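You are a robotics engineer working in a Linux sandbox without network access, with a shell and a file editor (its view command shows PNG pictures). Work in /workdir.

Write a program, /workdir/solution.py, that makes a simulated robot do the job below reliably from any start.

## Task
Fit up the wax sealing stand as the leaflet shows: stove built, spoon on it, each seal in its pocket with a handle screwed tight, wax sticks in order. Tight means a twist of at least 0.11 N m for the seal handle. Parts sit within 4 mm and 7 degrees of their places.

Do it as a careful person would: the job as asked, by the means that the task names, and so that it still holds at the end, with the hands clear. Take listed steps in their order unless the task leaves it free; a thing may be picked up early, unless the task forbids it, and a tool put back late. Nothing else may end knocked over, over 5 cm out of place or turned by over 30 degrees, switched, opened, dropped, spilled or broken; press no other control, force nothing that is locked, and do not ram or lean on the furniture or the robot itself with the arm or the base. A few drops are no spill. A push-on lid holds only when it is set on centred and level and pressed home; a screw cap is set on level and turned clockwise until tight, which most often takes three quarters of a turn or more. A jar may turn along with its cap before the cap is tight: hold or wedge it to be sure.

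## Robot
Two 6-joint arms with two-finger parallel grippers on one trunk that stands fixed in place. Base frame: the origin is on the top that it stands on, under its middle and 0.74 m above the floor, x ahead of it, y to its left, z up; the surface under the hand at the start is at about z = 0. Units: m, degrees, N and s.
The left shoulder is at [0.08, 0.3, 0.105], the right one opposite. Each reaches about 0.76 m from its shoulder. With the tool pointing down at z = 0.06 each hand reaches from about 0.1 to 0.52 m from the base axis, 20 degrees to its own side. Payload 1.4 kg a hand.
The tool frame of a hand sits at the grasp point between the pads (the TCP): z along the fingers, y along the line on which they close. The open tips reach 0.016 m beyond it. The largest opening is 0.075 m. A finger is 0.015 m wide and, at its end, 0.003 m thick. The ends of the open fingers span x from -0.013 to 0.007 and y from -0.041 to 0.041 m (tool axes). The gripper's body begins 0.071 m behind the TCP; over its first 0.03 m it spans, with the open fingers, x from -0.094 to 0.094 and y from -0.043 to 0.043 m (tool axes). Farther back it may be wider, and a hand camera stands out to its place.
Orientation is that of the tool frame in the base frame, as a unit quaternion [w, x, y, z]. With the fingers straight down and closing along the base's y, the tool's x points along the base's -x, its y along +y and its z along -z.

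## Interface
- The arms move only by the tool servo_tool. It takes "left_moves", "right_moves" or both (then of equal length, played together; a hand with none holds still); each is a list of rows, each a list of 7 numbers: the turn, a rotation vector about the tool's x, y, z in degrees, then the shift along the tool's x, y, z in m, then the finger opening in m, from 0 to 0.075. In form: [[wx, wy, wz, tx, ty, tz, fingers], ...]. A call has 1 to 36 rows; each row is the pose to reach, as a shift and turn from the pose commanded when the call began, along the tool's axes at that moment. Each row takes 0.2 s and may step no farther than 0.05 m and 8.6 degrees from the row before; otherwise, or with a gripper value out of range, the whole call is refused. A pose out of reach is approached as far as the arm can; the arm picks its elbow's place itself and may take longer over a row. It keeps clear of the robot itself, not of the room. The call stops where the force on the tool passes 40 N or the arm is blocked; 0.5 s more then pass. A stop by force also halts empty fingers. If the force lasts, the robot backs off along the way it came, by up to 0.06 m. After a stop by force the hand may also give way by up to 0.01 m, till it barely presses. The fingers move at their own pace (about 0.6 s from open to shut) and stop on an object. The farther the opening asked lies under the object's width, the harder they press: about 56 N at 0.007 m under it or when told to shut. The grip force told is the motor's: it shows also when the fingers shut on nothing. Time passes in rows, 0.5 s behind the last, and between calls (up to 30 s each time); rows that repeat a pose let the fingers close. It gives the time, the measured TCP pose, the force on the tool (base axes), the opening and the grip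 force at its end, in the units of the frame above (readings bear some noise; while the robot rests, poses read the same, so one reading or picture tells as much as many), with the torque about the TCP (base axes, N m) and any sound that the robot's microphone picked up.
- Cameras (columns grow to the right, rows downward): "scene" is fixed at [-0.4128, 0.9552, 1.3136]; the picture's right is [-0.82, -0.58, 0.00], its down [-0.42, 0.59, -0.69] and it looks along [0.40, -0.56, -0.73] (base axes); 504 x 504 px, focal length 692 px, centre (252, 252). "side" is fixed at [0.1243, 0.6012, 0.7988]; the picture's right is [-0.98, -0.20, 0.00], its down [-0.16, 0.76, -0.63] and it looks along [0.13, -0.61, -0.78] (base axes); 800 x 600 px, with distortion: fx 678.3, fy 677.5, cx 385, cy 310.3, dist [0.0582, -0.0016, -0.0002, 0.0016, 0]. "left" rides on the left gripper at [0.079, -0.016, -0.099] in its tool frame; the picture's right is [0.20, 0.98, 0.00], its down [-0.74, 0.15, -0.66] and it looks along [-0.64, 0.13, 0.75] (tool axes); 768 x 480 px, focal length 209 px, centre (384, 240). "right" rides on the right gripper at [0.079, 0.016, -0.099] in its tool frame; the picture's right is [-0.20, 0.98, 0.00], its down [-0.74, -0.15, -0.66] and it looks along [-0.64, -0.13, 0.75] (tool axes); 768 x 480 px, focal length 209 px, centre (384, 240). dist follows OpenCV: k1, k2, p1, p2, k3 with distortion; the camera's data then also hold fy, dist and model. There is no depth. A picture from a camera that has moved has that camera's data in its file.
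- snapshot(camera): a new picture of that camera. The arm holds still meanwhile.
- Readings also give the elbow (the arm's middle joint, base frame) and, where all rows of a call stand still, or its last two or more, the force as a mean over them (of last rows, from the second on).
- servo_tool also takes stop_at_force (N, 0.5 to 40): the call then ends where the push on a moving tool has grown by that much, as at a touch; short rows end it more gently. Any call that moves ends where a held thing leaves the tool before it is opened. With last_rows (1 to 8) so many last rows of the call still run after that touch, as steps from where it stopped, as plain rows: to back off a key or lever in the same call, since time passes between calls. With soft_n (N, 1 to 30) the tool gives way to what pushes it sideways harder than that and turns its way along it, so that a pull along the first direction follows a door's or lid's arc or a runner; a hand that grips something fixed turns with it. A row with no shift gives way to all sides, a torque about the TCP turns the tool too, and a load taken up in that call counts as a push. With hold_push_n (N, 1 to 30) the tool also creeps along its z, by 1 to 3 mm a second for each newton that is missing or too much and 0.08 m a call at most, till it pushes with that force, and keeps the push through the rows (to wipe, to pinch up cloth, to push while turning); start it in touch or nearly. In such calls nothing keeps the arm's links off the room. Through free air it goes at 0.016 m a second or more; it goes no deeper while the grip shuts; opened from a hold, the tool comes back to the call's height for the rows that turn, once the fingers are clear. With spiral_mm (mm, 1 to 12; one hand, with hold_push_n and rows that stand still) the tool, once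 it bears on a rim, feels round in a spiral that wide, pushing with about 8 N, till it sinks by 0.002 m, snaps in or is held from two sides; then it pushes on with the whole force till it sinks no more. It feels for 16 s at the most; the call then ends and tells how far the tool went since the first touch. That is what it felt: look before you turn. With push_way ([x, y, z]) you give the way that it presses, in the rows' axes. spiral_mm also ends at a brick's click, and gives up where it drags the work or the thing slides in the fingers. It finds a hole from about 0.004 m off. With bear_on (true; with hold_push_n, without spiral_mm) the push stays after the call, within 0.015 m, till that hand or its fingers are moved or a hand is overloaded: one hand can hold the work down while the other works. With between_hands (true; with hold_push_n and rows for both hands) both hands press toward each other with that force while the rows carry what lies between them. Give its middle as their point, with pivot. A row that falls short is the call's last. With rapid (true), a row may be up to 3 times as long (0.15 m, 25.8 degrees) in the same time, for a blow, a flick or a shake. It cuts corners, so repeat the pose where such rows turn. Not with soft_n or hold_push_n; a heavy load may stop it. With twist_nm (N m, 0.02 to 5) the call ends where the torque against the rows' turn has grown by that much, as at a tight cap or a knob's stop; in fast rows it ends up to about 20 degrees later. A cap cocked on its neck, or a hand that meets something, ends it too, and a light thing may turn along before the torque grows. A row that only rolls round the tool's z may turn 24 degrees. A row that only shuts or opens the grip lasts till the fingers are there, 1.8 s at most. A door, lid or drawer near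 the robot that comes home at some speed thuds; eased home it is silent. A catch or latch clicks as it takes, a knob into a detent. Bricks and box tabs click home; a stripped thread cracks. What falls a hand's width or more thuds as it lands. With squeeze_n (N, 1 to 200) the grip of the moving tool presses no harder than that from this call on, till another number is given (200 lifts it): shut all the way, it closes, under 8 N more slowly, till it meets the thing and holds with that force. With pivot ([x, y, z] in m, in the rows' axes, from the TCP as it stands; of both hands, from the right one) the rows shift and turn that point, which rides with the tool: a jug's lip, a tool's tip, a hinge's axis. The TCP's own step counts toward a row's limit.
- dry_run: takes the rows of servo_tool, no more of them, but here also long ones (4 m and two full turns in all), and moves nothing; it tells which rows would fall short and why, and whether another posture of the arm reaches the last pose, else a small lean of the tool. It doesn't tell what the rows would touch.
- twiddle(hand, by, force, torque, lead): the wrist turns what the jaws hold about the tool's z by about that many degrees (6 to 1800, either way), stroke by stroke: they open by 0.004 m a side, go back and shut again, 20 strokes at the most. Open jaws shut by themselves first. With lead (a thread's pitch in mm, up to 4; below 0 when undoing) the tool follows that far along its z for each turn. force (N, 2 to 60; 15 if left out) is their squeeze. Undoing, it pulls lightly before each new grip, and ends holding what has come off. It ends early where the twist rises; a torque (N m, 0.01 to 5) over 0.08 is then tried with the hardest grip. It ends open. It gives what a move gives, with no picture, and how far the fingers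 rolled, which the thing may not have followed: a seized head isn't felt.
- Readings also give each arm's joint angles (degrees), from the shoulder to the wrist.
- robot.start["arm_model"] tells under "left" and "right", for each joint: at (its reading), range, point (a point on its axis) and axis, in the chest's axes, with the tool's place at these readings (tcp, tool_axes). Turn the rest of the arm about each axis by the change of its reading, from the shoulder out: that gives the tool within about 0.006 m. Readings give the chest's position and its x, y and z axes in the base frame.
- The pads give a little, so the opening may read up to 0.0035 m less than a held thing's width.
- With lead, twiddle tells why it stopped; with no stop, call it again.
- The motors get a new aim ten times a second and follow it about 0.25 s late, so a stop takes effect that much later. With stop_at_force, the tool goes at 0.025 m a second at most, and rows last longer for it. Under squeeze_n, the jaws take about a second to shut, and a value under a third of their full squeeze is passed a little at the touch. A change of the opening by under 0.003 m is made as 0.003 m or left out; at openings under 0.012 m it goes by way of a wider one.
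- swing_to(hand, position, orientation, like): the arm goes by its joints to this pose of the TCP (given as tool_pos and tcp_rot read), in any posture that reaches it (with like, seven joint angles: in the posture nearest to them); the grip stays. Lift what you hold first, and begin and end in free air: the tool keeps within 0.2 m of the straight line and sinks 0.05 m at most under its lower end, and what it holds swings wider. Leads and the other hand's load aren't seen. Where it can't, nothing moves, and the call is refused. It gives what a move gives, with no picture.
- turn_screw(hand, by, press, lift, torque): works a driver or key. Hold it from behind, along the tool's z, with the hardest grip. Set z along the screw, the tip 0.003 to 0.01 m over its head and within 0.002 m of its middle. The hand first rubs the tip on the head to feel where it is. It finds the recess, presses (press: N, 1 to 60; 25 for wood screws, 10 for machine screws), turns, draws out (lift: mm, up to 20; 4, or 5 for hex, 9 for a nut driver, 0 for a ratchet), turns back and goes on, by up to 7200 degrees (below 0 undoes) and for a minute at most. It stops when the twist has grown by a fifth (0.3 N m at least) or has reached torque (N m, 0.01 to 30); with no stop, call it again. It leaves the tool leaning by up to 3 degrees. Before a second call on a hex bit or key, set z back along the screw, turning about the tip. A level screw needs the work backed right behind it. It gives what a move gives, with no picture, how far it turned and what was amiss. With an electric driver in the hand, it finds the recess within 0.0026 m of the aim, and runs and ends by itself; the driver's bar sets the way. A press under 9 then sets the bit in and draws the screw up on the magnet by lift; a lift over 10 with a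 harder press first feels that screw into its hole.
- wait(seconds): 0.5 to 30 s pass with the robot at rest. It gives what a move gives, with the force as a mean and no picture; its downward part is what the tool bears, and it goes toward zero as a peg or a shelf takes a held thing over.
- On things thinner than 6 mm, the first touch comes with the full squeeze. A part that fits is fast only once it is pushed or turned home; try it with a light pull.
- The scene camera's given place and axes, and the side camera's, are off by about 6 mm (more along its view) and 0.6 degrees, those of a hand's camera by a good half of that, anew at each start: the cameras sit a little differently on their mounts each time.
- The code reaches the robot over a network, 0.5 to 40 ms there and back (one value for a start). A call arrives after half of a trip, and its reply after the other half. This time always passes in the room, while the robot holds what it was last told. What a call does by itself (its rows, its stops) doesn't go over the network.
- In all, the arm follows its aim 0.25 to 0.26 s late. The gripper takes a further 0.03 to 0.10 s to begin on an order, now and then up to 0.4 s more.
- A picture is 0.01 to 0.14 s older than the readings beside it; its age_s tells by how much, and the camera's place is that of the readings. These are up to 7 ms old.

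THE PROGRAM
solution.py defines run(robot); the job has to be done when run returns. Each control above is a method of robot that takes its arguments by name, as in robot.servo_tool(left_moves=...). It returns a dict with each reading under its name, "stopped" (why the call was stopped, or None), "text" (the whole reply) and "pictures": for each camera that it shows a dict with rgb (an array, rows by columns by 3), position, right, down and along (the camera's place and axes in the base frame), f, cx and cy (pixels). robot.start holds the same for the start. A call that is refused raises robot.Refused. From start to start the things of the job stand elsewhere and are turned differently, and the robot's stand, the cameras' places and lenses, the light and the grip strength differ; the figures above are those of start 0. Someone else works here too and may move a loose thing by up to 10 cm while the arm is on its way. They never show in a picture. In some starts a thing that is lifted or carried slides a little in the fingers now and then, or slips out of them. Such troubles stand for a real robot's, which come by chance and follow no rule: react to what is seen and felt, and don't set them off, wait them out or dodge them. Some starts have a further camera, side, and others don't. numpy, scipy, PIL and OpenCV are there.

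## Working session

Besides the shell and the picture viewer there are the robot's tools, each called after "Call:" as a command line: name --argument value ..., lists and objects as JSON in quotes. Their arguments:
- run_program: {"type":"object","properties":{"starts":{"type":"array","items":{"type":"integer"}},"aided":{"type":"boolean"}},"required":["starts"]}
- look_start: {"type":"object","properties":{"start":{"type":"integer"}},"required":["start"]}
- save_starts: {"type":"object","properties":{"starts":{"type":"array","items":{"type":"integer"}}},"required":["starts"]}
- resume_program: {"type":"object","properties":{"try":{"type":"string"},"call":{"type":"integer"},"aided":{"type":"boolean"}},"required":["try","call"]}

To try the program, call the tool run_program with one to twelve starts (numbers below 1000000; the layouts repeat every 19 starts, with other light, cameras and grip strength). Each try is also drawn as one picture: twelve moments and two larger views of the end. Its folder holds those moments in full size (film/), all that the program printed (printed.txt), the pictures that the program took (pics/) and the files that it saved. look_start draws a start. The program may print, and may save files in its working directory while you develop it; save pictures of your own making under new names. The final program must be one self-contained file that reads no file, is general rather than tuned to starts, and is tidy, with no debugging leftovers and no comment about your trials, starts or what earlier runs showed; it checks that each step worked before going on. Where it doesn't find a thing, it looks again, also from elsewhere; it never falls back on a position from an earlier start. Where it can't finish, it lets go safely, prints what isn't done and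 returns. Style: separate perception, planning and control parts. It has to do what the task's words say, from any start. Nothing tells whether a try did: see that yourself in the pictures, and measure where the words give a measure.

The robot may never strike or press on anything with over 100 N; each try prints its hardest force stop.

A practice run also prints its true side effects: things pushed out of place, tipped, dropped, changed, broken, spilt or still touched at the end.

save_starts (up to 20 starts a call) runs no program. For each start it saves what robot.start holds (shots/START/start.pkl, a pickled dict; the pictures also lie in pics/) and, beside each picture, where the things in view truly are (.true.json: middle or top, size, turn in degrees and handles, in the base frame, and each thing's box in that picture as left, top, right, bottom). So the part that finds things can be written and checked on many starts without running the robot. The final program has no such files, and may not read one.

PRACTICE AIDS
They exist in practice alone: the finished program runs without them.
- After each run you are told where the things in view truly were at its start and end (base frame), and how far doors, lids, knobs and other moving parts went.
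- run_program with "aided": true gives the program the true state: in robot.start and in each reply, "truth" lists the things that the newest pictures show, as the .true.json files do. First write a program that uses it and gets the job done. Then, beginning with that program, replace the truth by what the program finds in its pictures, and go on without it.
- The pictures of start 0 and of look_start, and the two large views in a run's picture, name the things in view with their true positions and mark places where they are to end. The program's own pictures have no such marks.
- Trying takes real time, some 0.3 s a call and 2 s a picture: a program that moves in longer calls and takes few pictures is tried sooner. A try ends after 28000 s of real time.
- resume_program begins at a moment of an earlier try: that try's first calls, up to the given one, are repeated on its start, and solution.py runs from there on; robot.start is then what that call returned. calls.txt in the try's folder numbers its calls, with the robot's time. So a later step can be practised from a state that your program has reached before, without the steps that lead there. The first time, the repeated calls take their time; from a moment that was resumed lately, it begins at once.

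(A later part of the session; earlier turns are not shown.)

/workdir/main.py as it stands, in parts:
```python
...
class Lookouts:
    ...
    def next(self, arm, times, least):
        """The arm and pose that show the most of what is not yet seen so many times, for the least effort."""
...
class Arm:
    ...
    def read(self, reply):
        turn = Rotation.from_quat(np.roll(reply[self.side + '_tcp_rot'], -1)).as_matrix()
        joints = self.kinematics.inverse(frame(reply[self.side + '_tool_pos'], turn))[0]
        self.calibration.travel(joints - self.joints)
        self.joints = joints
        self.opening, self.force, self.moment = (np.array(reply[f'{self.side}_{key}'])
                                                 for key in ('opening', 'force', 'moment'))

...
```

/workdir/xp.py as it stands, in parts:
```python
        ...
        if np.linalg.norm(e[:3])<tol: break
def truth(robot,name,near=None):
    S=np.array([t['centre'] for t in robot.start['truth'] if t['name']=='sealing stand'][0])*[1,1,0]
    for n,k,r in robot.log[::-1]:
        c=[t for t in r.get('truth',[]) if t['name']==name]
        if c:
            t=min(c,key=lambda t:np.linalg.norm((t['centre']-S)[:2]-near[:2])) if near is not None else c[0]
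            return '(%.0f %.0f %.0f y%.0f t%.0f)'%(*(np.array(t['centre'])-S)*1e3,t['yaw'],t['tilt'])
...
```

```bash
cd /workdir && cat src/37_find.py; cat solution.py; cat build.sh; cat dev.py
```

```text
class Finder:
    """Finds parts in located pictures: their colours suggest poses, and their edges settle them."""

    # A point that is seen against a backdrop of some tint lies before it only above this height.
    TOPS = np.array([{'walnut': STAND_TOP, 'beech': RACK_TOP, 'hidden': np.inf}.get(name, -np.inf) for name in TINT])

    LIKENESS = np.array([[1 if a == b else 0.4 if {a, b} in AKIN else -0.3 for a in TINT] for b in TINT])

    def __init__(self, scene, pictures):
        self.scene, self.pictures, self.draws = scene, pictures, np.random.default_rng(len(pictures))
        self.grounds = [self.empty_ground(picture) for picture in pictures]
        self.claim(scene.loose())

    def empty_ground(self, picture):
        """The tint that each pixel would have with no parts about."""
        ground = np.full(picture.hand.shape, TINT['white'], np.uint8)
        ground[picture.patch(at_height(BOARD, BOARD_TOP))] = TINT['board']
        ground[picture.patch(at_height(BOARD_LABEL, BOARD_TOP))] = TINT['white']
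        ground[picture.silhouette([(FITTINGS_SHAPE, np.eye(4))]) > 0] = TINT['beech']
        ground[picture.silhouette([(STAND_SHAPE, self.scene.stand)]) > 0] = TINT['walnut']
        hidden = cv2.morphologyEx(ground, cv2.MORPH_GRADIENT, np.ones((3, 3))) | 1 - picture.free
        hidden |= picture.silhouette([(ROBOT_SHAPE, self.scene.robot), self.scene.leaflet])
        hidden[[0, -1]], hidden[:, [0, -1]] = 1, 1
        near = picture.patch(at_height(ring(0.3) + picture.pose[:2, 3], 0)) & picture.patch(at_height(TABLE, 0))
        ground[(hidden > 0) | ~near] = TINT['hidden']
        return ground

    def claim(self, bodies):
        for picture, ground in zip(self.pictures, self.grounds):
            ground[cv2.dilate(picture.silhouette(bodies), np.ones((3, 3))) > 0] = TINT['hidden']

    def votes(self, kind, poses):
        """For each pose and spot, the sum of the pictures' votes for it, and the number of pictures that see it."""
        points, tints = carry(poses, kind.spots[:, :3]), kind.spots[:, 3].astype(int)
        total, count = np.zeros((2, *points.shape[:2]))
        for picture, ground in zip(self.pictures, self.grounds):
            near = np.linalg.norm(poses[:, :2, 3] - picture.pose[:2, 3], axis=1) < 0.33
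            pixels = np.clip(picture.project(points[near]).round(), 0, picture.size - 1).astype(int)
            seen, rim, behind = (image[pixels[..., 1], pixels[..., 0]] for image in (*picture.tints, ground))
            shown = points[near, :, 2] > self.TOPS[behind]
            votes = np.where(seen == behind, -1.0 * (seen != tints), self.LIKENESS[seen, tints])
            total[near] += shown * np.where(tints == TINT['rim'], 2.0 * rim - 1, votes)
            count[near] += shown
        return total, count

    def colour(self, kind, poses):
        """How well the colours bear out poses, from -1 to 1."""
        total, count = self.votes(kind, poses)
        return (total / (count + 0.6)).sum(1) / np.maximum((count > 0).sum(1), 0.7 * len(kind.spots))

    def suggest(self, kind, rest):
        """Poses at rest that put one of the kind's spots on a pixel of its tint."""
        poses = [np.zeros((0, 4, 4))]
        for (picture, ground), tint in itertools.product(zip(self.pictures, self.grounds), np.unique(kind.spots[:, 3])):
            marked = (picture.tints[0] == tint) & (ground != tint) & (ground != TINT['hidden'])
            _, patches, sizes, _ = cv2.connectedComponentsWithStats(marked.astype(np.uint8))
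            pixels = np.argwhere(patches)
            if len(pixels):
                chances = 1 / (sizes[patches[patches > 0], cv2.CC_STAT_AREA] + 400)
                pixels = self.draws.choice(pixels, min(len(pixels), 8000 // len(self.pictures)), p=chances / chances.sum())
                yaws, tilts = self.draws.uniform(0, 2 * np.pi, len(pixels)), self.draws.normal(size=(len(pixels), 3)) ** 3
                drawn = frame(rotation=rot(tilts.clip(-4, 4) * rad([6, 6, 0])) @ spin(Z, yaws)) @ rest
                spot = carry(drawn, self.draws.choice(kind.spots[kind.spots[:, 3] == tint, None, :3], len(pixels)))[:, 0]
                level = np.where(ground[tuple(pixels.T)] == TINT['walnut'], STAND_TOP, BOARD_TOP)
                place = picture.on_level(pixels[:, ::-1], (level + spot[:, 2])[:, None])
                poses.append(self.scene.dropped(kind, shifted(drawn, place - spot)))
        return np.concatenate(poses)

    def polish(self, kind, poses):
        """Shake poses, keeping for each what the colours like best."""
        for size in (1, 0.7, 0.35) if len(poses) else ():
            steps = size * self.draws.normal(size=(60, len(poses), 6)) * np.r_[0.004, 0.004, 0, rad([9, 9, 12])]
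            steps[0], steps[:30, :, 3:5] = 0, 0
            middles = carry(poses, kind.middle)
            tries = frame(middles + steps[..., :3], rot(steps[..., 3:])) @ frame(-middles) @ poses
            tries = self.scene.dropped(kind, tries.reshape(-1, 4, 4))
            scores = (self.colour(kind, tries) - 0.15 * kind.lean(tries)).reshape(steps.shape[:2])
            poses = tries.reshape(-1, len(poses), 4, 4)[scores.argmax(0), np.arange(len(poses))]
        return poses

    def best(self, kind, poses, count, least):
        """The poses that the colours like best, no two of them alike."""
        scores, chosen = self.colour(kind, poses), []
        middles = carry(poses, kind.middle)
        while len(chosen) < count and scores.max(initial=-1) > least:
            chosen.append(scores.argmax())
            scores[np.linalg.norm(middles - middles[chosen[-1]], axis=1) < 0.012] = -1
        return poses[chosen]

    def levelled(self, kind, pose):
        """The rest on level ground that is nearest to a pose."""
        up = pose[:3, :3] @ kind.nearest_up(pose)
        return self.scene.dropped(kind, turned(pose, turn_between(up, Z), carry(pose, kind.middle)))

    def shaken(self, kind, pose):
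        turn = pose[:3, :3] @ (self.draws.normal(size=3) * np.minimum(0.006 / kind.reach, rad(20)))
        return shifted(turned(pose, turn, carry(pose, kind.middle)), self.draws.normal(size=3) * [0.002, 0.002, 0.001])

    def fit_loose(self, kind, pose):
        """Settle a rough pose by the edges: at rest on level ground, unless it fits clearly better tilted or aloft."""
        def fit_resting(guess):
            guess = self.levelled(kind, guess)
            return self.scene.examine(kind, guess, kind.doubt(guess, [0.003, 0.003, 0.0004], [0.5, 0.5, 6]), pictures)

        def fit_free(guess):
            return self.scene.examine(kind, guess, kind.doubt(guess, [0.003, 0.003, 0.002], [8] * 3), pictures)

        pictures, support = sharpest(self.pictures, kind, pose), attrgetter('support')
        level = fit_resting(pose)
        for k in range(10):
            if 0.04 * (k - 2) < level.support < 0.72 - 0.015 * k:
                level = max(level, fit_resting(self.shaken(kind, (pose, level.pose)[k % 2])), key=support)
        best = max(level, fit_free(pose), key=support)
        for k in range(36):
            if min(0.025 * (k - 4), 0.36) < best.support < 0.7 - 0.004 * k:
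                best = max(best, fit_free(self.shaken(kind, (pose, best.pose, level.pose, best.pose)[k % 4])), key=support)
        level = max(level, fit_resting(best.pose), key=support)
        aloft = abs(self.scene.dropped(kind, best.pose)[2, 3] - best.pose[2, 3]) > 0.002
        return best if best.support > level.support + 0.06 + 0.06 * aloft else level

    def fit_seated(self, seat):
        """Fit a part in a seat, unless it fits clearly better stuck above it or askew."""
        kind, pose = seat.kind, self.scene.stand @ seat.pose
        pictures = sharpest(self.pictures, kind, pose)
        fits = [(0, self.scene.examine(kind, shifted(pose, -drop * Z), seat.doubt, pictures)) for drop in {0, seat.thread}]
        for rise in np.arange(0.004, seat.depth + 0.003, 0.003):
            stuck = shifted(pose, rise * Z)
            fits.append((0.05, self.scene.examine(kind, stuck, seat.doubt, pictures)))
            fits += [(0.1, self.scene.examine(kind, guess, kind.doubt(guess, [0.002] * 3, [6] * 3), pictures))
                     for guess in (self.shaken(kind, stuck) for _ in range(4))]
        return max(fits, key=lambda option: option[1].support - option[0])[1]

    def fits(self, kind):
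        """Fits of a kind of part: in a seat or the rack, where one was last seen, then at rest anywhere."""
        lasts = [part.last for part in self.scene.parts if part.kind is kind and part.last is not None]
        for seat in SEATS:
            apart = [np.linalg.norm((last - self.scene.stand @ seat.pose)[:2, 3]) for last in lasts]
            if seat.kind is kind and not self.scene.occupant(seat) and min(apart, default=1) < 0.04:
                yield self.fit_seated(seat)
        stored = self.best(kind, kind.stores, 3, 0)
        for pose in stored:
            covariance = doubt([0.0004] * 3, [2, 2, 2], lever=0.008 * Z)
            yield self.scene.examine(kind, pose, covariance, sharpest(self.pictures, kind, pose))
        known = self.best(kind, np.reshape([*stored, *lasts], (-1, 4, 4)), 3, 0)
        yield from (self.fit_loose(kind, pose) for pose in [*known, *self.polish(kind, known)])
        for rest in kind.rests:
            poses = self.suggest(kind, rest)
            for count in (40, 10):
                poses = self.polish(kind, self.best(kind, poses, count, -0.3))
            yield from (self.fit_loose(kind, pose) for pose in self.best(kind, poses, 4, 0.15))

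    def is_usual(self, kind, pose):
        """Whether a part sits in a seat, stands in its rack, or rests in its usual way."""
        homes = [self.scene.stand @ seat.pose for seat in SEATS if seat.kind is kind] + list(kind.stores)
        return (any(kind.near(pose, home, 0.005, 5) for home in homes)
                or not kind.rack and kind.lean(pose) < rad(3) and abs((pose - kind.rests[0])[2, 2]) < 0.3)

    def likeliest(self, kind):
        """How sure the surest sighting of a part of a kind is (0 if there is none), and its fit."""
        best = (0, None)
        for fit in self.fits(kind):
            colour, usual = self.colour(kind, fit.pose[None])[0], self.is_usual(kind, fit.pose)
            log('     ', kind.name, (carry(fit.pose, kind.middle) * 1e3).round(), fit.pose[2, :3], fit.count, '%.2f %.2f' % (fit.support, colour), usual)
            if fit.support > BORNE_OUT + 0.02 and colour > 0.25:
                best = max(best, (fit.support * np.sqrt(colour) - 0.06 * (not usual), fit), key=itemgetter(0))
            if best[0] > (0.38 if kind.rack else 0.5):
                break
        return best

    def find(self, parts):
        """Give poses to those of some lost parts that the pictures show. Parts that look alike vie for a sighting."""
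        for _, group in itertools.groupby(parts, lambda part: part.kind.name.split()[-1]):
            group, sightings = list(group), {}
            while group:
                sightings = {kind: sightings.get(kind) or self.likeliest(kind) for kind in dict.fromkeys(part.kind for part in group)}
                kind, (sure, fit) = max(sightings.items(), key=lambda item: item[1][0])
                if sure <= 0:
                    break
                part = next(part for part in group if part.kind is kind)
                part.pose, part.last = kind.aligned(fit.pose, frame(rotation=spin(Z, heading(fit.pose[:3, 2]))) @ LYING), None
                part.doubt = fit.covariance + kind.doubt(fit.pose, [0.0004, 0.0004, 0.0002], [0.2, 0.2, 1])
                group.remove(part)
                self.claim([(kind.shape, fit.pose)])
                sightings = {kind: (sure, other) for kind, (sure, other) in sightings.items()
                             if sure <= 0 or np.linalg.norm((other.pose - fit.pose)[:3, 3]) > 0.03}


import sys,os; sys.path.insert(0,'/workdir')
from xp import *
@wrapped
def run(robot):
    Job(robot).do()
#!/bin/sh
cd /workdir; cat src/[0-9]*.py > main.py
import pickle, time, copy
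class Logged:
    """logs every call; pictures are left out (they are in pics/)"""
    def __init__(s,robot): s._r=robot; s.log=[('start',{},robot.start)]; s.start=robot.start; s.Refused=robot.Refused
    def __getattr__(s,n):
        f=getattr(s._r,n)
        def g(**k):
            r=f(**k); q=dict(r); q['wall']=time.time()
            if 'pictures' in q: q['pictures']={c:{a:b for a,b in p.items() if a!='rgb'} for c,p in r['pictures'].items()}
            s.log.append((n,k,q)); return r
        return g
    def save(s): pickle.dump(s.log,open('log.pkl','wb'))
```

Call:
run_program --starts '[88,32,34,26]' --aided true

```text
start 88: the program ran to its end; ended at 1327 s after 697 calls; force stops 0; side effects: none; picture: runs/021_start88/film.png
truly, at the start (base frame, m): tea light middle [0.23, 0.063, 0.016], turned 25.0 degrees; stove leg middle [0.327, 0.09, 0.044], turned -90.0 degrees; stove leg middle [0.372, 0.09, 0.044], turned -90.0 degrees; stove leg middle [0.417, 0.09, 0.044], turned -90.0 degrees; stove plate middle [0.123, 0.011, 0.011], turned -161.0 degrees; melting spoon middle [0.17, 0.17, 0.016], turned 65.0 degrees; square seal middle [0.325, -0.277, 0.023], turned -177.0 degrees; hexagon seal middle [0.417, -0.31, 0.023], turned -90.0 degrees; oval seal middle [0.274, -0.298, 0.023], turned -155.0 degrees; sealing wax stick middle [0.372, 0.155, 0.054], turned -90.0 degrees; sealing wax stick middle [0.417, 0.155, 0.054], turned -90.0 degrees; sealing wax stick middle [0.327, 0.155, 0.054], turned -90.0 degrees; seal handle middle [0.344, -0.37, 0.021], turned -152.0 degrees; seal handle middle [0.346, -0.451, 0.021], turned 7.0 degrees; seal handle middle [0.47, -0.359, 0.015], turned -136.0 degrees; sealing stand middle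 [0.357, -0.11, 0.051], turned -90.0 degrees
truly, at the end (base frame, m): tea light middle [0.381, -0.07, 0.04], turned -5.0 degrees; stove leg middle [0.404, -0.056, 0.054], turned -103.0 degrees; stove leg middle [0.381, -0.096, 0.054], turned -104.0 degrees; stove leg middle [0.358, -0.056, 0.054], turned -125.0 degrees; stove plate middle [0.387, -0.066, 0.085], turned 30.0 degrees; melting spoon middle [0.379, -0.026, 0.088], turned -89.0 degrees; square seal middle [0.392, -0.149, 0.045], turned 178.0 degrees; hexagon seal middle [0.393, -0.215, 0.045], turned -93.0 degrees; oval seal middle [0.324, -0.183, 0.045], turned -92.0 degrees; sealing wax stick middle [0.311, 0.002, 0.064], turned -180.0 degrees; sealing wax stick middle [0.311, -0.037, 0.064], turned -180.0 degrees; sealing wax stick middle [0.312, -0.078, 0.064], turned -180.0 degrees; seal handle middle [0.393, -0.215, 0.085], turned -157.0 degrees; seal handle middle [0.392, -0.149, 0.085], turned -113.0 degrees; seal handle middle [0.324, -0.183, 0.085], turned -159.0 degrees; sealing stand middle [0.356, -0.11, 0.051], turned -90.0 degrees
Trouble: the seal handle is not where it was.
The stand is fitted up.

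start 32: the program ran to its end; ended at 93 s after 39 calls; force stops 0; side effects: none; picture: runs/021_start32/film.png
truly, at the start (base frame, m): tea light middle [0.161, 0.051, 0.016], turned 42.0 degrees; stove leg middle [0.327, 0.14, 0.044], turned -90.0 degrees; stove leg middle [0.372, 0.14, 0.044], turned -90.0 degrees; stove leg middle [0.417, 0.14, 0.044], turned -90.0 degrees; stove plate middle [0.235, -0.193, 0.013], turned -126.0 degrees; melting spoon middle [0.209, -0.028, 0.016], turned 167.0 degrees; square seal middle [0.453, -0.151, 0.023], turned -14.0 degrees; hexagon seal middle [0.453, -0.215, 0.023], turned -77.0 degrees; oval seal middle [0.297, -0.26, 0.023], turned 0.0 degrees; sealing wax stick middle [0.372, 0.205, 0.054], turned -90.0 degrees; sealing wax stick middle [0.417, 0.205, 0.054], turned -90.0 degrees; sealing wax stick middle [0.327, 0.205, 0.054], turned -90.0 degrees; seal handle middle [0.463, -0.418, 0.018], turned -1.0 degrees; seal handle middle [0.344, -0.379, 0.02], turned 10.0 degrees; seal handle middle [0.391, -0.367, 0.02], turned -37.0 degrees; wax sealing stand leaflet middle [0.578, -0.111, 0.133], turned -90.0 degrees
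truly, at the end (base frame, m): tea light middle [0.161, 0.051, 0.016], turned 42.0 degrees; stove leg middle [0.327, 0.14, 0.044], turned -90.0 degrees; stove leg middle [0.372, 0.14, 0.044], turned -90.0 degrees; stove leg middle [0.417, 0.14, 0.044], turned -90.0 degrees; stove plate middle [0.235, -0.193, 0.013], turned -126.0 degrees; melting spoon middle [0.209, -0.028, 0.016], turned 167.0 degrees; square seal middle [0.453, -0.151, 0.023], turned -14.0 degrees; hexagon seal middle [0.453, -0.215, 0.023], turned -77.0 degrees; oval seal middle [0.297, -0.26, 0.023], turned 0.0 degrees; sealing wax stick middle [0.372, 0.205, 0.054], turned -90.0 degrees; sealing wax stick middle [0.417, 0.205, 0.054], turned -90.0 degrees; sealing wax stick middle [0.327, 0.205, 0.054], turned -90.0 degrees; seal handle middle [0.463, -0.418, 0.018], turned -1.0 degrees; seal handle middle [0.344, -0.379, 0.02], turned 10.0 degrees; seal handle middle [0.391, -0.367, 0.02], turned -37.0 degrees; sealing stand middle [0.357, -0.06, 0.051], turned -90.0 degrees

start 34: the program ran to its end; ended at 1280 s after 643 calls; force stops 0; side effects: none; picture: runs/021_start34/film.png
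truly, at the start (base frame, m): tea light middle [0.207, 0.138, 0.016], turned -79.0 degrees; stove leg middle [0.377, 0.14, 0.044], turned -90.0 degrees; stove leg middle [0.422, 0.14, 0.044], turned -90.0 degrees; stove leg middle [0.467, 0.14, 0.044], turned -90.0 degrees; stove plate middle [0.261, -0.386, 0.013], turned -177.0 degrees; melting spoon middle [0.24, 0.002, 0.016], turned 161.0 degrees; square seal middle [0.312, -0.141, 0.023], turned -101.0 degrees; hexagon seal middle [0.467, -0.26, 0.023], turned -90.0 degrees; oval seal middle [0.294, -0.259, 0.023], turned -22.0 degrees; sealing wax stick middle [0.422, 0.205, 0.054], turned -90.0 degrees; sealing wax stick middle [0.467, 0.205, 0.054], turned -90.0 degrees; sealing wax stick middle [0.377, 0.205, 0.054], turned -90.0 degrees; seal handle middle [0.394, -0.31, 0.02], turned -113.0 degrees; seal handle middle [0.483, -0.397, 0.02], turned -43.0 degrees; seal handle middle [0.502, -0.325, 0.018], turned 15.0 degrees; sealing stand middle [0.407, -0.06, 0.051], turned -90.0 degrees
truly, at the end (base frame, m): tea light middle [0.431, -0.02, 0.04], turned -111.0 degrees; stove leg middle [0.454, -0.007, 0.054], turned -92.0 degrees; stove leg middle [0.431, -0.046, 0.054], turned -107.0 degrees; stove leg middle [0.408, -0.007, 0.054], turned -145.0 degrees; stove plate middle [0.426, -0.017, 0.085], turned 150.0 degrees; melting spoon middle [0.431, 0.022, 0.088], turned -90.0 degrees; square seal middle [0.442, -0.1, 0.045], turned -92.0 degrees; hexagon seal middle [0.442, -0.166, 0.045], turned -93.0 degrees; oval seal middle [0.374, -0.133, 0.045], turned -93.0 degrees; sealing wax stick middle [0.362, 0.052, 0.064], turned -90.0 degrees; sealing wax stick middle [0.362, 0.012, 0.064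], turned -90.0 degrees; sealing wax stick middle [0.362, -0.028, 0.064], turned -180.0 degrees; seal handle middle [0.374, -0.133, 0.085], turned -115.0 degrees; seal handle middle [0.442, -0.166, 0.085], turned -145.0 degrees; seal handle middle [0.442, -0.1, 0.085], turned -84.0 degrees; sealing stand middle [0.406, -0.06, 0.051], turned -90.0 degrees
Trouble: the hexagon seal is not where it was.
The stand is fitted up.

start 26: the program ran to its end; ended at 1358 s after 703 calls; force stops 0; side effects: none; picture: runs/021_start26/film.png
truly, at the start (base frame, m): tea light middle [0.224, 0.243, 0.016], turned 91.0 degrees; stove leg middle [0.377, 0.24, 0.044], turned -90.0 degrees; stove leg middle [0.422, 0.24, 0.044], turned -90.0 degrees; stove leg middle [0.467, 0.24, 0.044], turned -90.0 degrees; stove plate middle [0.205, -0.102, 0.013], turned -29.0 degrees; melting spoon middle [0.192, 0.06, 0.016], turned -95.0 degrees; square seal middle [0.502, -0.119, 0.023], turned 173.0 degrees; hexagon seal middle [0.449, -0.135, 0.023], turned -54.0 degrees; oval seal middle [0.299, -0.124, 0.023], turned 8.0 degrees; sealing wax stick middle [0.422, 0.305, 0.054], turned -90.0 degrees; sealing wax stick middle [0.467, 0.305, 0.054], turned -90.0 degrees; sealing wax stick middle [0.377, 0.305, 0.054], turned -90.0 degrees; seal handle middle [0.317, -0.276, 0.021], turned -166.0 degrees; seal handle middle [0.399, -0.319, 0.021], turned 145.0 degrees; seal handle middle [0.447, -0.253, 0.021], turned -48.0 degrees; sealing stand middle [0.407, 0.04, 0.051], turned -90.0 degrees
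truly, at the end (base frame, m): tea light middle [0.432, 0.08, 0.04], turned 63.0 degrees; stove leg middle [0.454, 0.093, 0.054], turned -117.0 degrees; stove leg middle [0.431, 0.053, 0.054], turned -112.0 degrees; stove leg middle [0.408, 0.093, 0.054], turned -117.0 degrees; stove plate middle [0.437, 0.084, 0.085], turned 30.0 degrees; melting spoon middle [0.43, 0.124, 0.088], turned -89.0 degrees; square seal middle [0.442, 0.0, 0.045], turned 178.0 degrees; hexagon seal middle [0.442, -0.066, 0.045], turned -33.0 degrees; oval seal middle [0.374, -0.033, 0.045], turned 87.0 degrees; sealing wax stick middle [0.362, 0.152, 0.064], turned -90.0 degrees; sealing wax stick middle [0.362, 0.112, 0.064], turned -90.0 degrees; sealing wax stick middle [0.362, 0.072, 0.064], turned -90.0 degrees; seal handle middle [0.442, 0.0, 0.085], turned -130.0 degrees; seal handle middle [0.442, -0.066, 0.085], turned -161.0 degrees; seal handle middle [0.374, -0.033, 0.085], turned 171.0 degrees; blue work board middle [0.347, 0.04, 0.013], turned -90.0 degrees
Trouble: the tea light is not where it was.
Trouble: the seal handle is not where it was.
Trouble: the seal handle is not where it was.
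The stand is fitted up.
```

```bash
cd /workdir && tail -20 runs/021_start32/my.txt | cut -c1-300; ./py tmp/audit.py '021*' | cut -c1-260
```

```text
  File "solution.py", line 5, in run
    Job(robot).do()
    ~~~~~~~~~~~~~^^
  File "/workdir/main.py", line 2316, in do
    self.take_stock()
    ~~~~~~~~~~~~~~~^^
  File "/workdir/main.py", line 2242, in take_stock
    log('stock', [(p.kind.name, p.pose is not None and (carry(p.pose, p.kind.middle) * 1e3).round(), p.pose is not None and true_at(p, self.scene)) for p in self.scene.parts])
                                                                                                                            ~~~~~~~^^^^^^^^^^^^^^^
  File "/workdir/main.py", line 153, in true_at
    def true_at(part,scene): return TRUE(part,scene)
                                    ~~~~^^^^^^^^^^^^
  File "/workdir/xp.py", line 94, in TRUE
    return truth(robot,n,carry(scene.pose(part),part.kind.middle)) if 'truth' in robot.start else ''
           ~~~~~^^^^^^^^^^^^^^^^^^^^^^^^^^^^^^^^^^^^^^^^^^^^^^^^^^
  File "/workdir/xp.py", line 24, in truth
    S=np.array([t['centre'] for t in robot.start['truth'] if t['name']=='sealing stand'][0])*[1,1,0]
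               ~~~~~~~~~~~~~~~~~~~~~~~~~~~~~~~~~~~~~~~~~~~~~~~~~~~~~~~~~~~~~~~~~~~~~~~~~^^^
IndexError: list index out of range

== 021_start26 ['END [] 1358/703']
  21 weak tea light  track tea light 0.0 0 0.0 | 0 0.0 0 90 0.01
  22 ! tea light TROUBLE the tea light is not where it was t 114/45 attempt:2294 fill:2283 pick:2001
  84 again stove leg  hover 120.0 1.5 -0.2 0.5 | -0.2 -0.1 0.1 [61 41 8 6 35] [-0.4 0.1 3.4]
  184 weak seal handle  track seal handle -0.1 0.0 0 | 0.0 0.0 -0.1 107 0.19
  185 ! seal handle TROUBLE the seal handle is not where it was t 399/268 attempt:2294 fill:2283 pick:2001
  187 weak seal handle  track seal handle 0.1 0.3 0 | 0.0 0 -0.2 250 0.18
  193 weak seal handle  track seal handle 0.0 0.0 0 | 0.0 0 0.0 126 0.08
  194 ! seal handle TROUBLE the seal handle is not where it was t 420/281 attempt:2294 fill:2283 pick:2001
  218 again seal handle  hover -180.0 0.6 1.0 0.9 | 0.2 -0.1 0.2 [ 9 29 25 5 5] [-1. 0.3 1.5]
  337 again red wax stic  hover 135.0 1.5 -0.7 1.3 | -0.3 -0.9 0.1 [ 30 34 85 14 114] [-0.8 0. 0.2]
== 021_start32 []
  25 !  Traceback (most recent call last):
  47 !  IndexError: list index out of range
== 021_start34 ['END [] 1280/643']
  132 weak hexagon seal  track hexagon seal 0 0.0 0.0 | 0 0 0.0 90 0.00
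  133 ! hexagon seal TROUBLE the hexagon seal is not where it was t 333/206 attempt:2294 fill:2283 pick:2001
  220 miss seal handle  pick 0 1.3 1.2 3.5 | 0.1 -0.2 0 [ 0 0 0 11 92]
  244 twist seal handle  stroke 3.80 0.2 0.6 -0.3 | 0.0 0 0.2 0.0246 0.18 [-0.6 0.5 -0.3] (35 -106 85 y-145 t0)
  256 miss seal handle  pick 0 0.8 1.3 1.9 | 0.2 -0.3 -0.5 [ 0 4 0 1 150]
  281 twist seal handle  stroke 4.64 -0.1 -0.1 0.1 | 0.3 0.1 0 0.0246 0.17 [-0.7 0.5 -1.1] (-33 -73 85 y-116 t0)
  336 again green wax st  hover 135.0 -0.1 -1.3 -0.2 | -0.1 -0.2 -0.2 [ 17 29 80 6 125] [-0.7 0.3 1.2]
== 021_start88 ['END [] 1327/697']
  82 weak stove leg  track stove leg -0.1 0.2 0.2 | 0.1 0.1 0 110 0.37
  102 again stove leg  hover 150.0 0.6 0.6 0.3 | -0.2 -0.4 0.2 [69 36 16 5 61] [-0.8 0.5 6.2]
  182 weak seal handle  track seal handle 0 -0.1 0 | 0 0.0 0 85 0.16
  183 ! seal handle TROUBLE the seal handle is not where it was t 439/265 attempt:2294 fill:2283 pick:2001
  218 twist seal handle  stroke 3.80 0.4 -0.1 0.0 | -0.1 0 0 0.0247 0.19 [-0.6 0.9 6.9] (35 -39 85 y-113 t0)
  230 miss seal handle  pick 0 -0.5 1.0 2.9 | 0.0 0.0 0 [ 0 7 0 0 167]
  256 ! seal handle  staging seal handle right [-140. -255.1 17. ] 4.272135510220746 inf
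  315 miss melting spoo  pick 0 0.9 -0.7 3.3 | 0.2 -0.2 -0.3 [ 0 0 41 0 112]
  320 ! melting spoo  refused [ 74.4 -4.2 101.2 51.4 87.2 1.1] 014721121775772533
  321 ! melting spoo  refused [ 74.4 -1.3 110.1 55. 87.3 1. ] 0.01900342497417396
  322 slid melting spoo  WITNESS 2 [-125. -265. -119.] 0.1 -2.8 -0.8 | 13.8 -0.3 0.1 193 0.36 0.46 T(-1 0 -1 t14/9)
```

```bash
cd /workdir && ./py - <<'EOF'
s=open('xp.py').read()
s=s.replace("S=np.array([t['centre'] for t in robot.start['truth'] if t['name']=='sealing stand'][0])*[1,1,0]","S=stand_of(robot)")
s=s.replace("def truth(robot,name,near=None):","def stand_of(robot):\n    return next((np.array(t['centre'])*[1,1,0] for n,k,r in robot.log for t in r.get('truth',[]) if t['name']=='sealing stand'),np.zeros(3))\ndef truth(robot,name,near=None):")
open('xp.py','w').write(s)
EOF
grep -n "stand_of" xp.py; sed -n 180,215p runs/021_start26/my.txt | cut -c1-260; grep stock runs/021_start26/my.txt | cut -c1-1300; grep stock runs/021_start32/my.txt; head -24 runs/021_start32/my.txt | cut -c1-200
```

```text
23:def stand_of(robot):
26:    S=stand_of(robot)
100:        S=stand_of(robot)
  down -0.2 -0.7 -7.8 | 0.1 0.2 -0.1 [-0.3  0.1  5.7] [-0.7  0.3  1.5]
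    track oval seal 0.2 -0.3 -0.1 | 0.3 -0.1 0.2 118 0.71
  seated True (-33 -73 45 y90 t0)
seal handle right 2.40 [[8.0, 26.0, 99.0, 68.0, 90.0, -9.0], [53.0, 15.0, 115.0, -11.0, 137.0, 21.0]] t 394/266
    track seal handle -0.1 0.0 -0.0 | 0.0 0.0 -0.1 107 0.19
TROUBLE the seal handle is not where it was t 399/268 attempt:2294 fill:2283 pick:2001
 survey 2 0.24 2 0
    track seal handle 0.1 0.3 -0.0 | 0.0 -0.0 -0.2 250 0.18
 survey 47 0.28 4 1
      seal handle [  -6. -355.   20.] [-1.   0.   0.1] 455 0.72 0.80 True
      seal handle [ -89. -320.   20.] [-1.   0.1  0.1] 276 0.65 0.78 True
 seek 0.13 [('seal handle', array([  -6., -355.,   20.]), '(-6 -355 20 y70 t84)'), ('seal handle', array([ -89., -320.,   20.]), '(-89 -321 20 y-92 t84)')]
seal handle right 2.64 [[13.0, 19.0, 104.0, 43.0, 110.0, 57.0], [60.0, 44.0, 75.0, 59.0, 149.0, -94.0]] t 414/279
    track seal handle 0.0 0.0 -0.0 | 0.0 -0.0 0.0 126 0.08
TROUBLE the seal handle is not where it was t 420/281 attempt:2294 fill:2283 pick:2001
 survey 2 0.24 2 0
    track seal handle -0.1 -0.0 0.0 | 0.0 0.0 0.1 258 0.70
 survey 28 0.28 3 0
      seal handle [  44. -290.   20.] [-1.   0.   0.1] 302 0.77 0.73 True
 seek 0.13 [('seal handle', array([  44., -290.,   20.]), '(44 -291 20 y26 t84)')]
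seal handle right 2.73 [[7.0, 35.0, 91.0, 77.0, 91.0, -8.0], [42.0, 9.0, 118.0, -9.0, 99.0, 3.0]] t 433/288
    track seal handle -0.0 -0.0 -0.0 | 0.0 -0.0 -0.0 99 0.64
  pick 0.03 0.9 -0.8 -2.5 | -0.1 0.1 0.0 [  0  14   0   7 227]
    track seal handle -0.1 0.0 -0.0 | 0.0 -0.0 -0.2 199 0.70
  pick 0.012 -0.1 -0.0 0.1 | 0.1 -0.2 0.1 [  0  11   0   2 207]
    track seal handle -0.0 0.0 -0.1 | 0.0 0.0 -0.3 301 0.68
  pick 0 -0.4 0.1 0.7 | 0.1 0.1 0.2 [  0   0   0   0 188]
  gripped 0.0243 0.026
   in hand -0.4 -0.1 1.5 | 0.0 -2.9 -0.0 74 0.60 0.70 2.2 0.0243 DOUBT T(0 1 1 t84/84)
   in hand 0.2 -0.1 -0.2 | 0.0 0.2 -0.0 73 0.66 0.70 0.3 0.0243 DOUBT T(-0 0 0 t8/8)
   WITNESS 2 [-31. 201. -66.] 0.4 -0.1 -0.6 | 0.0 0.1 -0.0 152 0.46 0.49 T(1 0 1 t8/8)
   in hand -0.1 -0.1 0.0 | 0.1 -0.1 -0.0 73 0.69 0.69 0.2 0.0243  T(-0 -0 0 t9/9)
  hover -150.0 -2.3 -0.1 -2.0 | -0.4 0.5 0.1 [30 32 26  5  6] [-0.9  0.3  0.9]
   in hand 0.1 -0.1 -0.2 | 0.0 0.1 -0.0 73 0.67 0.67 0.2 0.0243  T(-1 0 -1 t1/1)
  felt 1.0 1.8 -0.6 | 0.6 -0.2 0.1 [-0.4 -0.2  3.2] [-1.2  0.3  2.9]
   in hand 0.1 -0.1 -0.1 | 0.0 0.1 -0.0 73 0.66 0.69 0.2 0.0243 DOUBT T(-1 -0 0 t9/9)
stock [('red wax stick', array([ 15., 265.,  54.]), '(15 265 54 y-90 t0)'), ('green wax stick', array([ 60., 265.,  54.]), '(60 265 54 y-90 t0)'), ('blue wax stick', array([-30., 265.,  54.]), '(-30 265 54 y-90 t0)'), ('stove leg', array([ 15., 200.,  44.]), '(15 200 44 y-90 t0)'), ('stove leg', array([-30., 200.,  43.]), '(-30 200 44 y-90 t0)'), ('stove leg', array([ 60., 200.,  44.]), '(60 200 44 y-90 t0)'), ('seal handle', array([  41., -294.,   20.]), '(40 -293 21 y-48 t85)'), ('seal handle', array([ -90., -316.,   21.]), '(-90 -316 21 y-166 t85)'), ('seal handle', array([  -8., -359.,   20.]), '(-8 -359 21 y145 t85)'), ('melting spoon',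 array([-215.,   20.,   15.]), '(-215 20 16 y-95 t4)'), ('stove plate', array([-208., -139.,   13.]), '(-202 -142 13 y-29 t0)'), ('square seal', array([  95., -159.,   23.]), '(95 -159 23 y173 t0)'), ('hexagon seal', array([  42., -175.,   22.]), '(42 -175 23 y-54 t0)'), ('oval seal', array([-108., -164.,   22.]), '(-108 -164 23 y8 t0)'), ('tea light', array([-183.,  204.,   17.]), '(-183 203 16 y91 t0)')]
    self.take_stock()
  File "/workdir/main.py", line 2242, in take_stock
    log('stock', [(p.kind.name, p.pose is not None and (carry(p.pose, p.kind.middle) * 1e3).round(), p.pose is not None and true_at(p, self.scene)) for p in self.scene.parts])
 survey 219 0.31 15 5
leaflet -0.045999999999999985 0.9424333678351509 -0.01840717082931882
      red wax stick [ 15. 265.  54.] [0. 0. 1.] 311 0.65 0.76 True
      green wax stick [ 60. 265.  54.] [0. 0. 1.] 364 0.66 0.69 True
      blue wax stick [-30. 265.  54.] [0. 0. 1.] 270 0.60 0.73 True
      stove leg [-30. 200.  44.] [-0. -0.  1.] 234 0.62 0.83 True
      stove leg [ 15. 200.  44.] [-0. -0.  1.] 251 0.60 0.79 True
      stove leg [ 60. 200.  44.] [-0. -0.  1.] 249 0.71 0.79 True
      seal handle [  35. -307.   20.] [-1.  -0.1  0.1] 423 0.81 0.79 True
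      seal handle [ -12. -319.   20.] [-1.   0.1  0.1] 521 0.64 0.74 True
      seal handle [ 105. -357.   19.] [-0.9 -0.4  0.1] 446 0.62 0.74 True
      melting spoon [-148.   32.   15.] [-0.1 -0.   1. ] 553 0.73 0.79 True
      stove plate [-118. -128.   13.] [ 0. -0.  1.] 667 0.81 0.89 True
      square seal [ -60. -200.   22.] [0. 0. 1.] 354 0.26 0.74 True
      square seal [ 96. -91.  22.] [-0. -0.  1.] 280 0.65 0.60 True
      square seal [  95. -155.   23.] [ 0. -0.  1.] 327 0.43 0.67 True
      square seal [  79. -148.   20.] [-0.  1.  0.] 240 0.18 0.00 False
      square seal [  88. -152.   20.] [-1. -0. -0.] 319 0.31 0.69 False
      square seal [ 91. -90.  20.] [-0.9 -0.  -0.3] 211 0.49 0.59 False
      square seal [ -62. -200.   20.] [-1.  0.  0.] 331 0.19 0.68 False
      square seal [  88. -152.   20.] [-1. -0. -0.] 318 0.31 0.69 False
      hexagon seal [  96. -155.   22.] [0. 0. 1.] 356 0.66 0.63 True
      oval seal [ -60. -200.   22.] [-0. -0.  1.] 373 0.73 0.80 True
      tea light [-196.  111.   17.] [0. 0. 1.] 299 0.61 0.79 True
```

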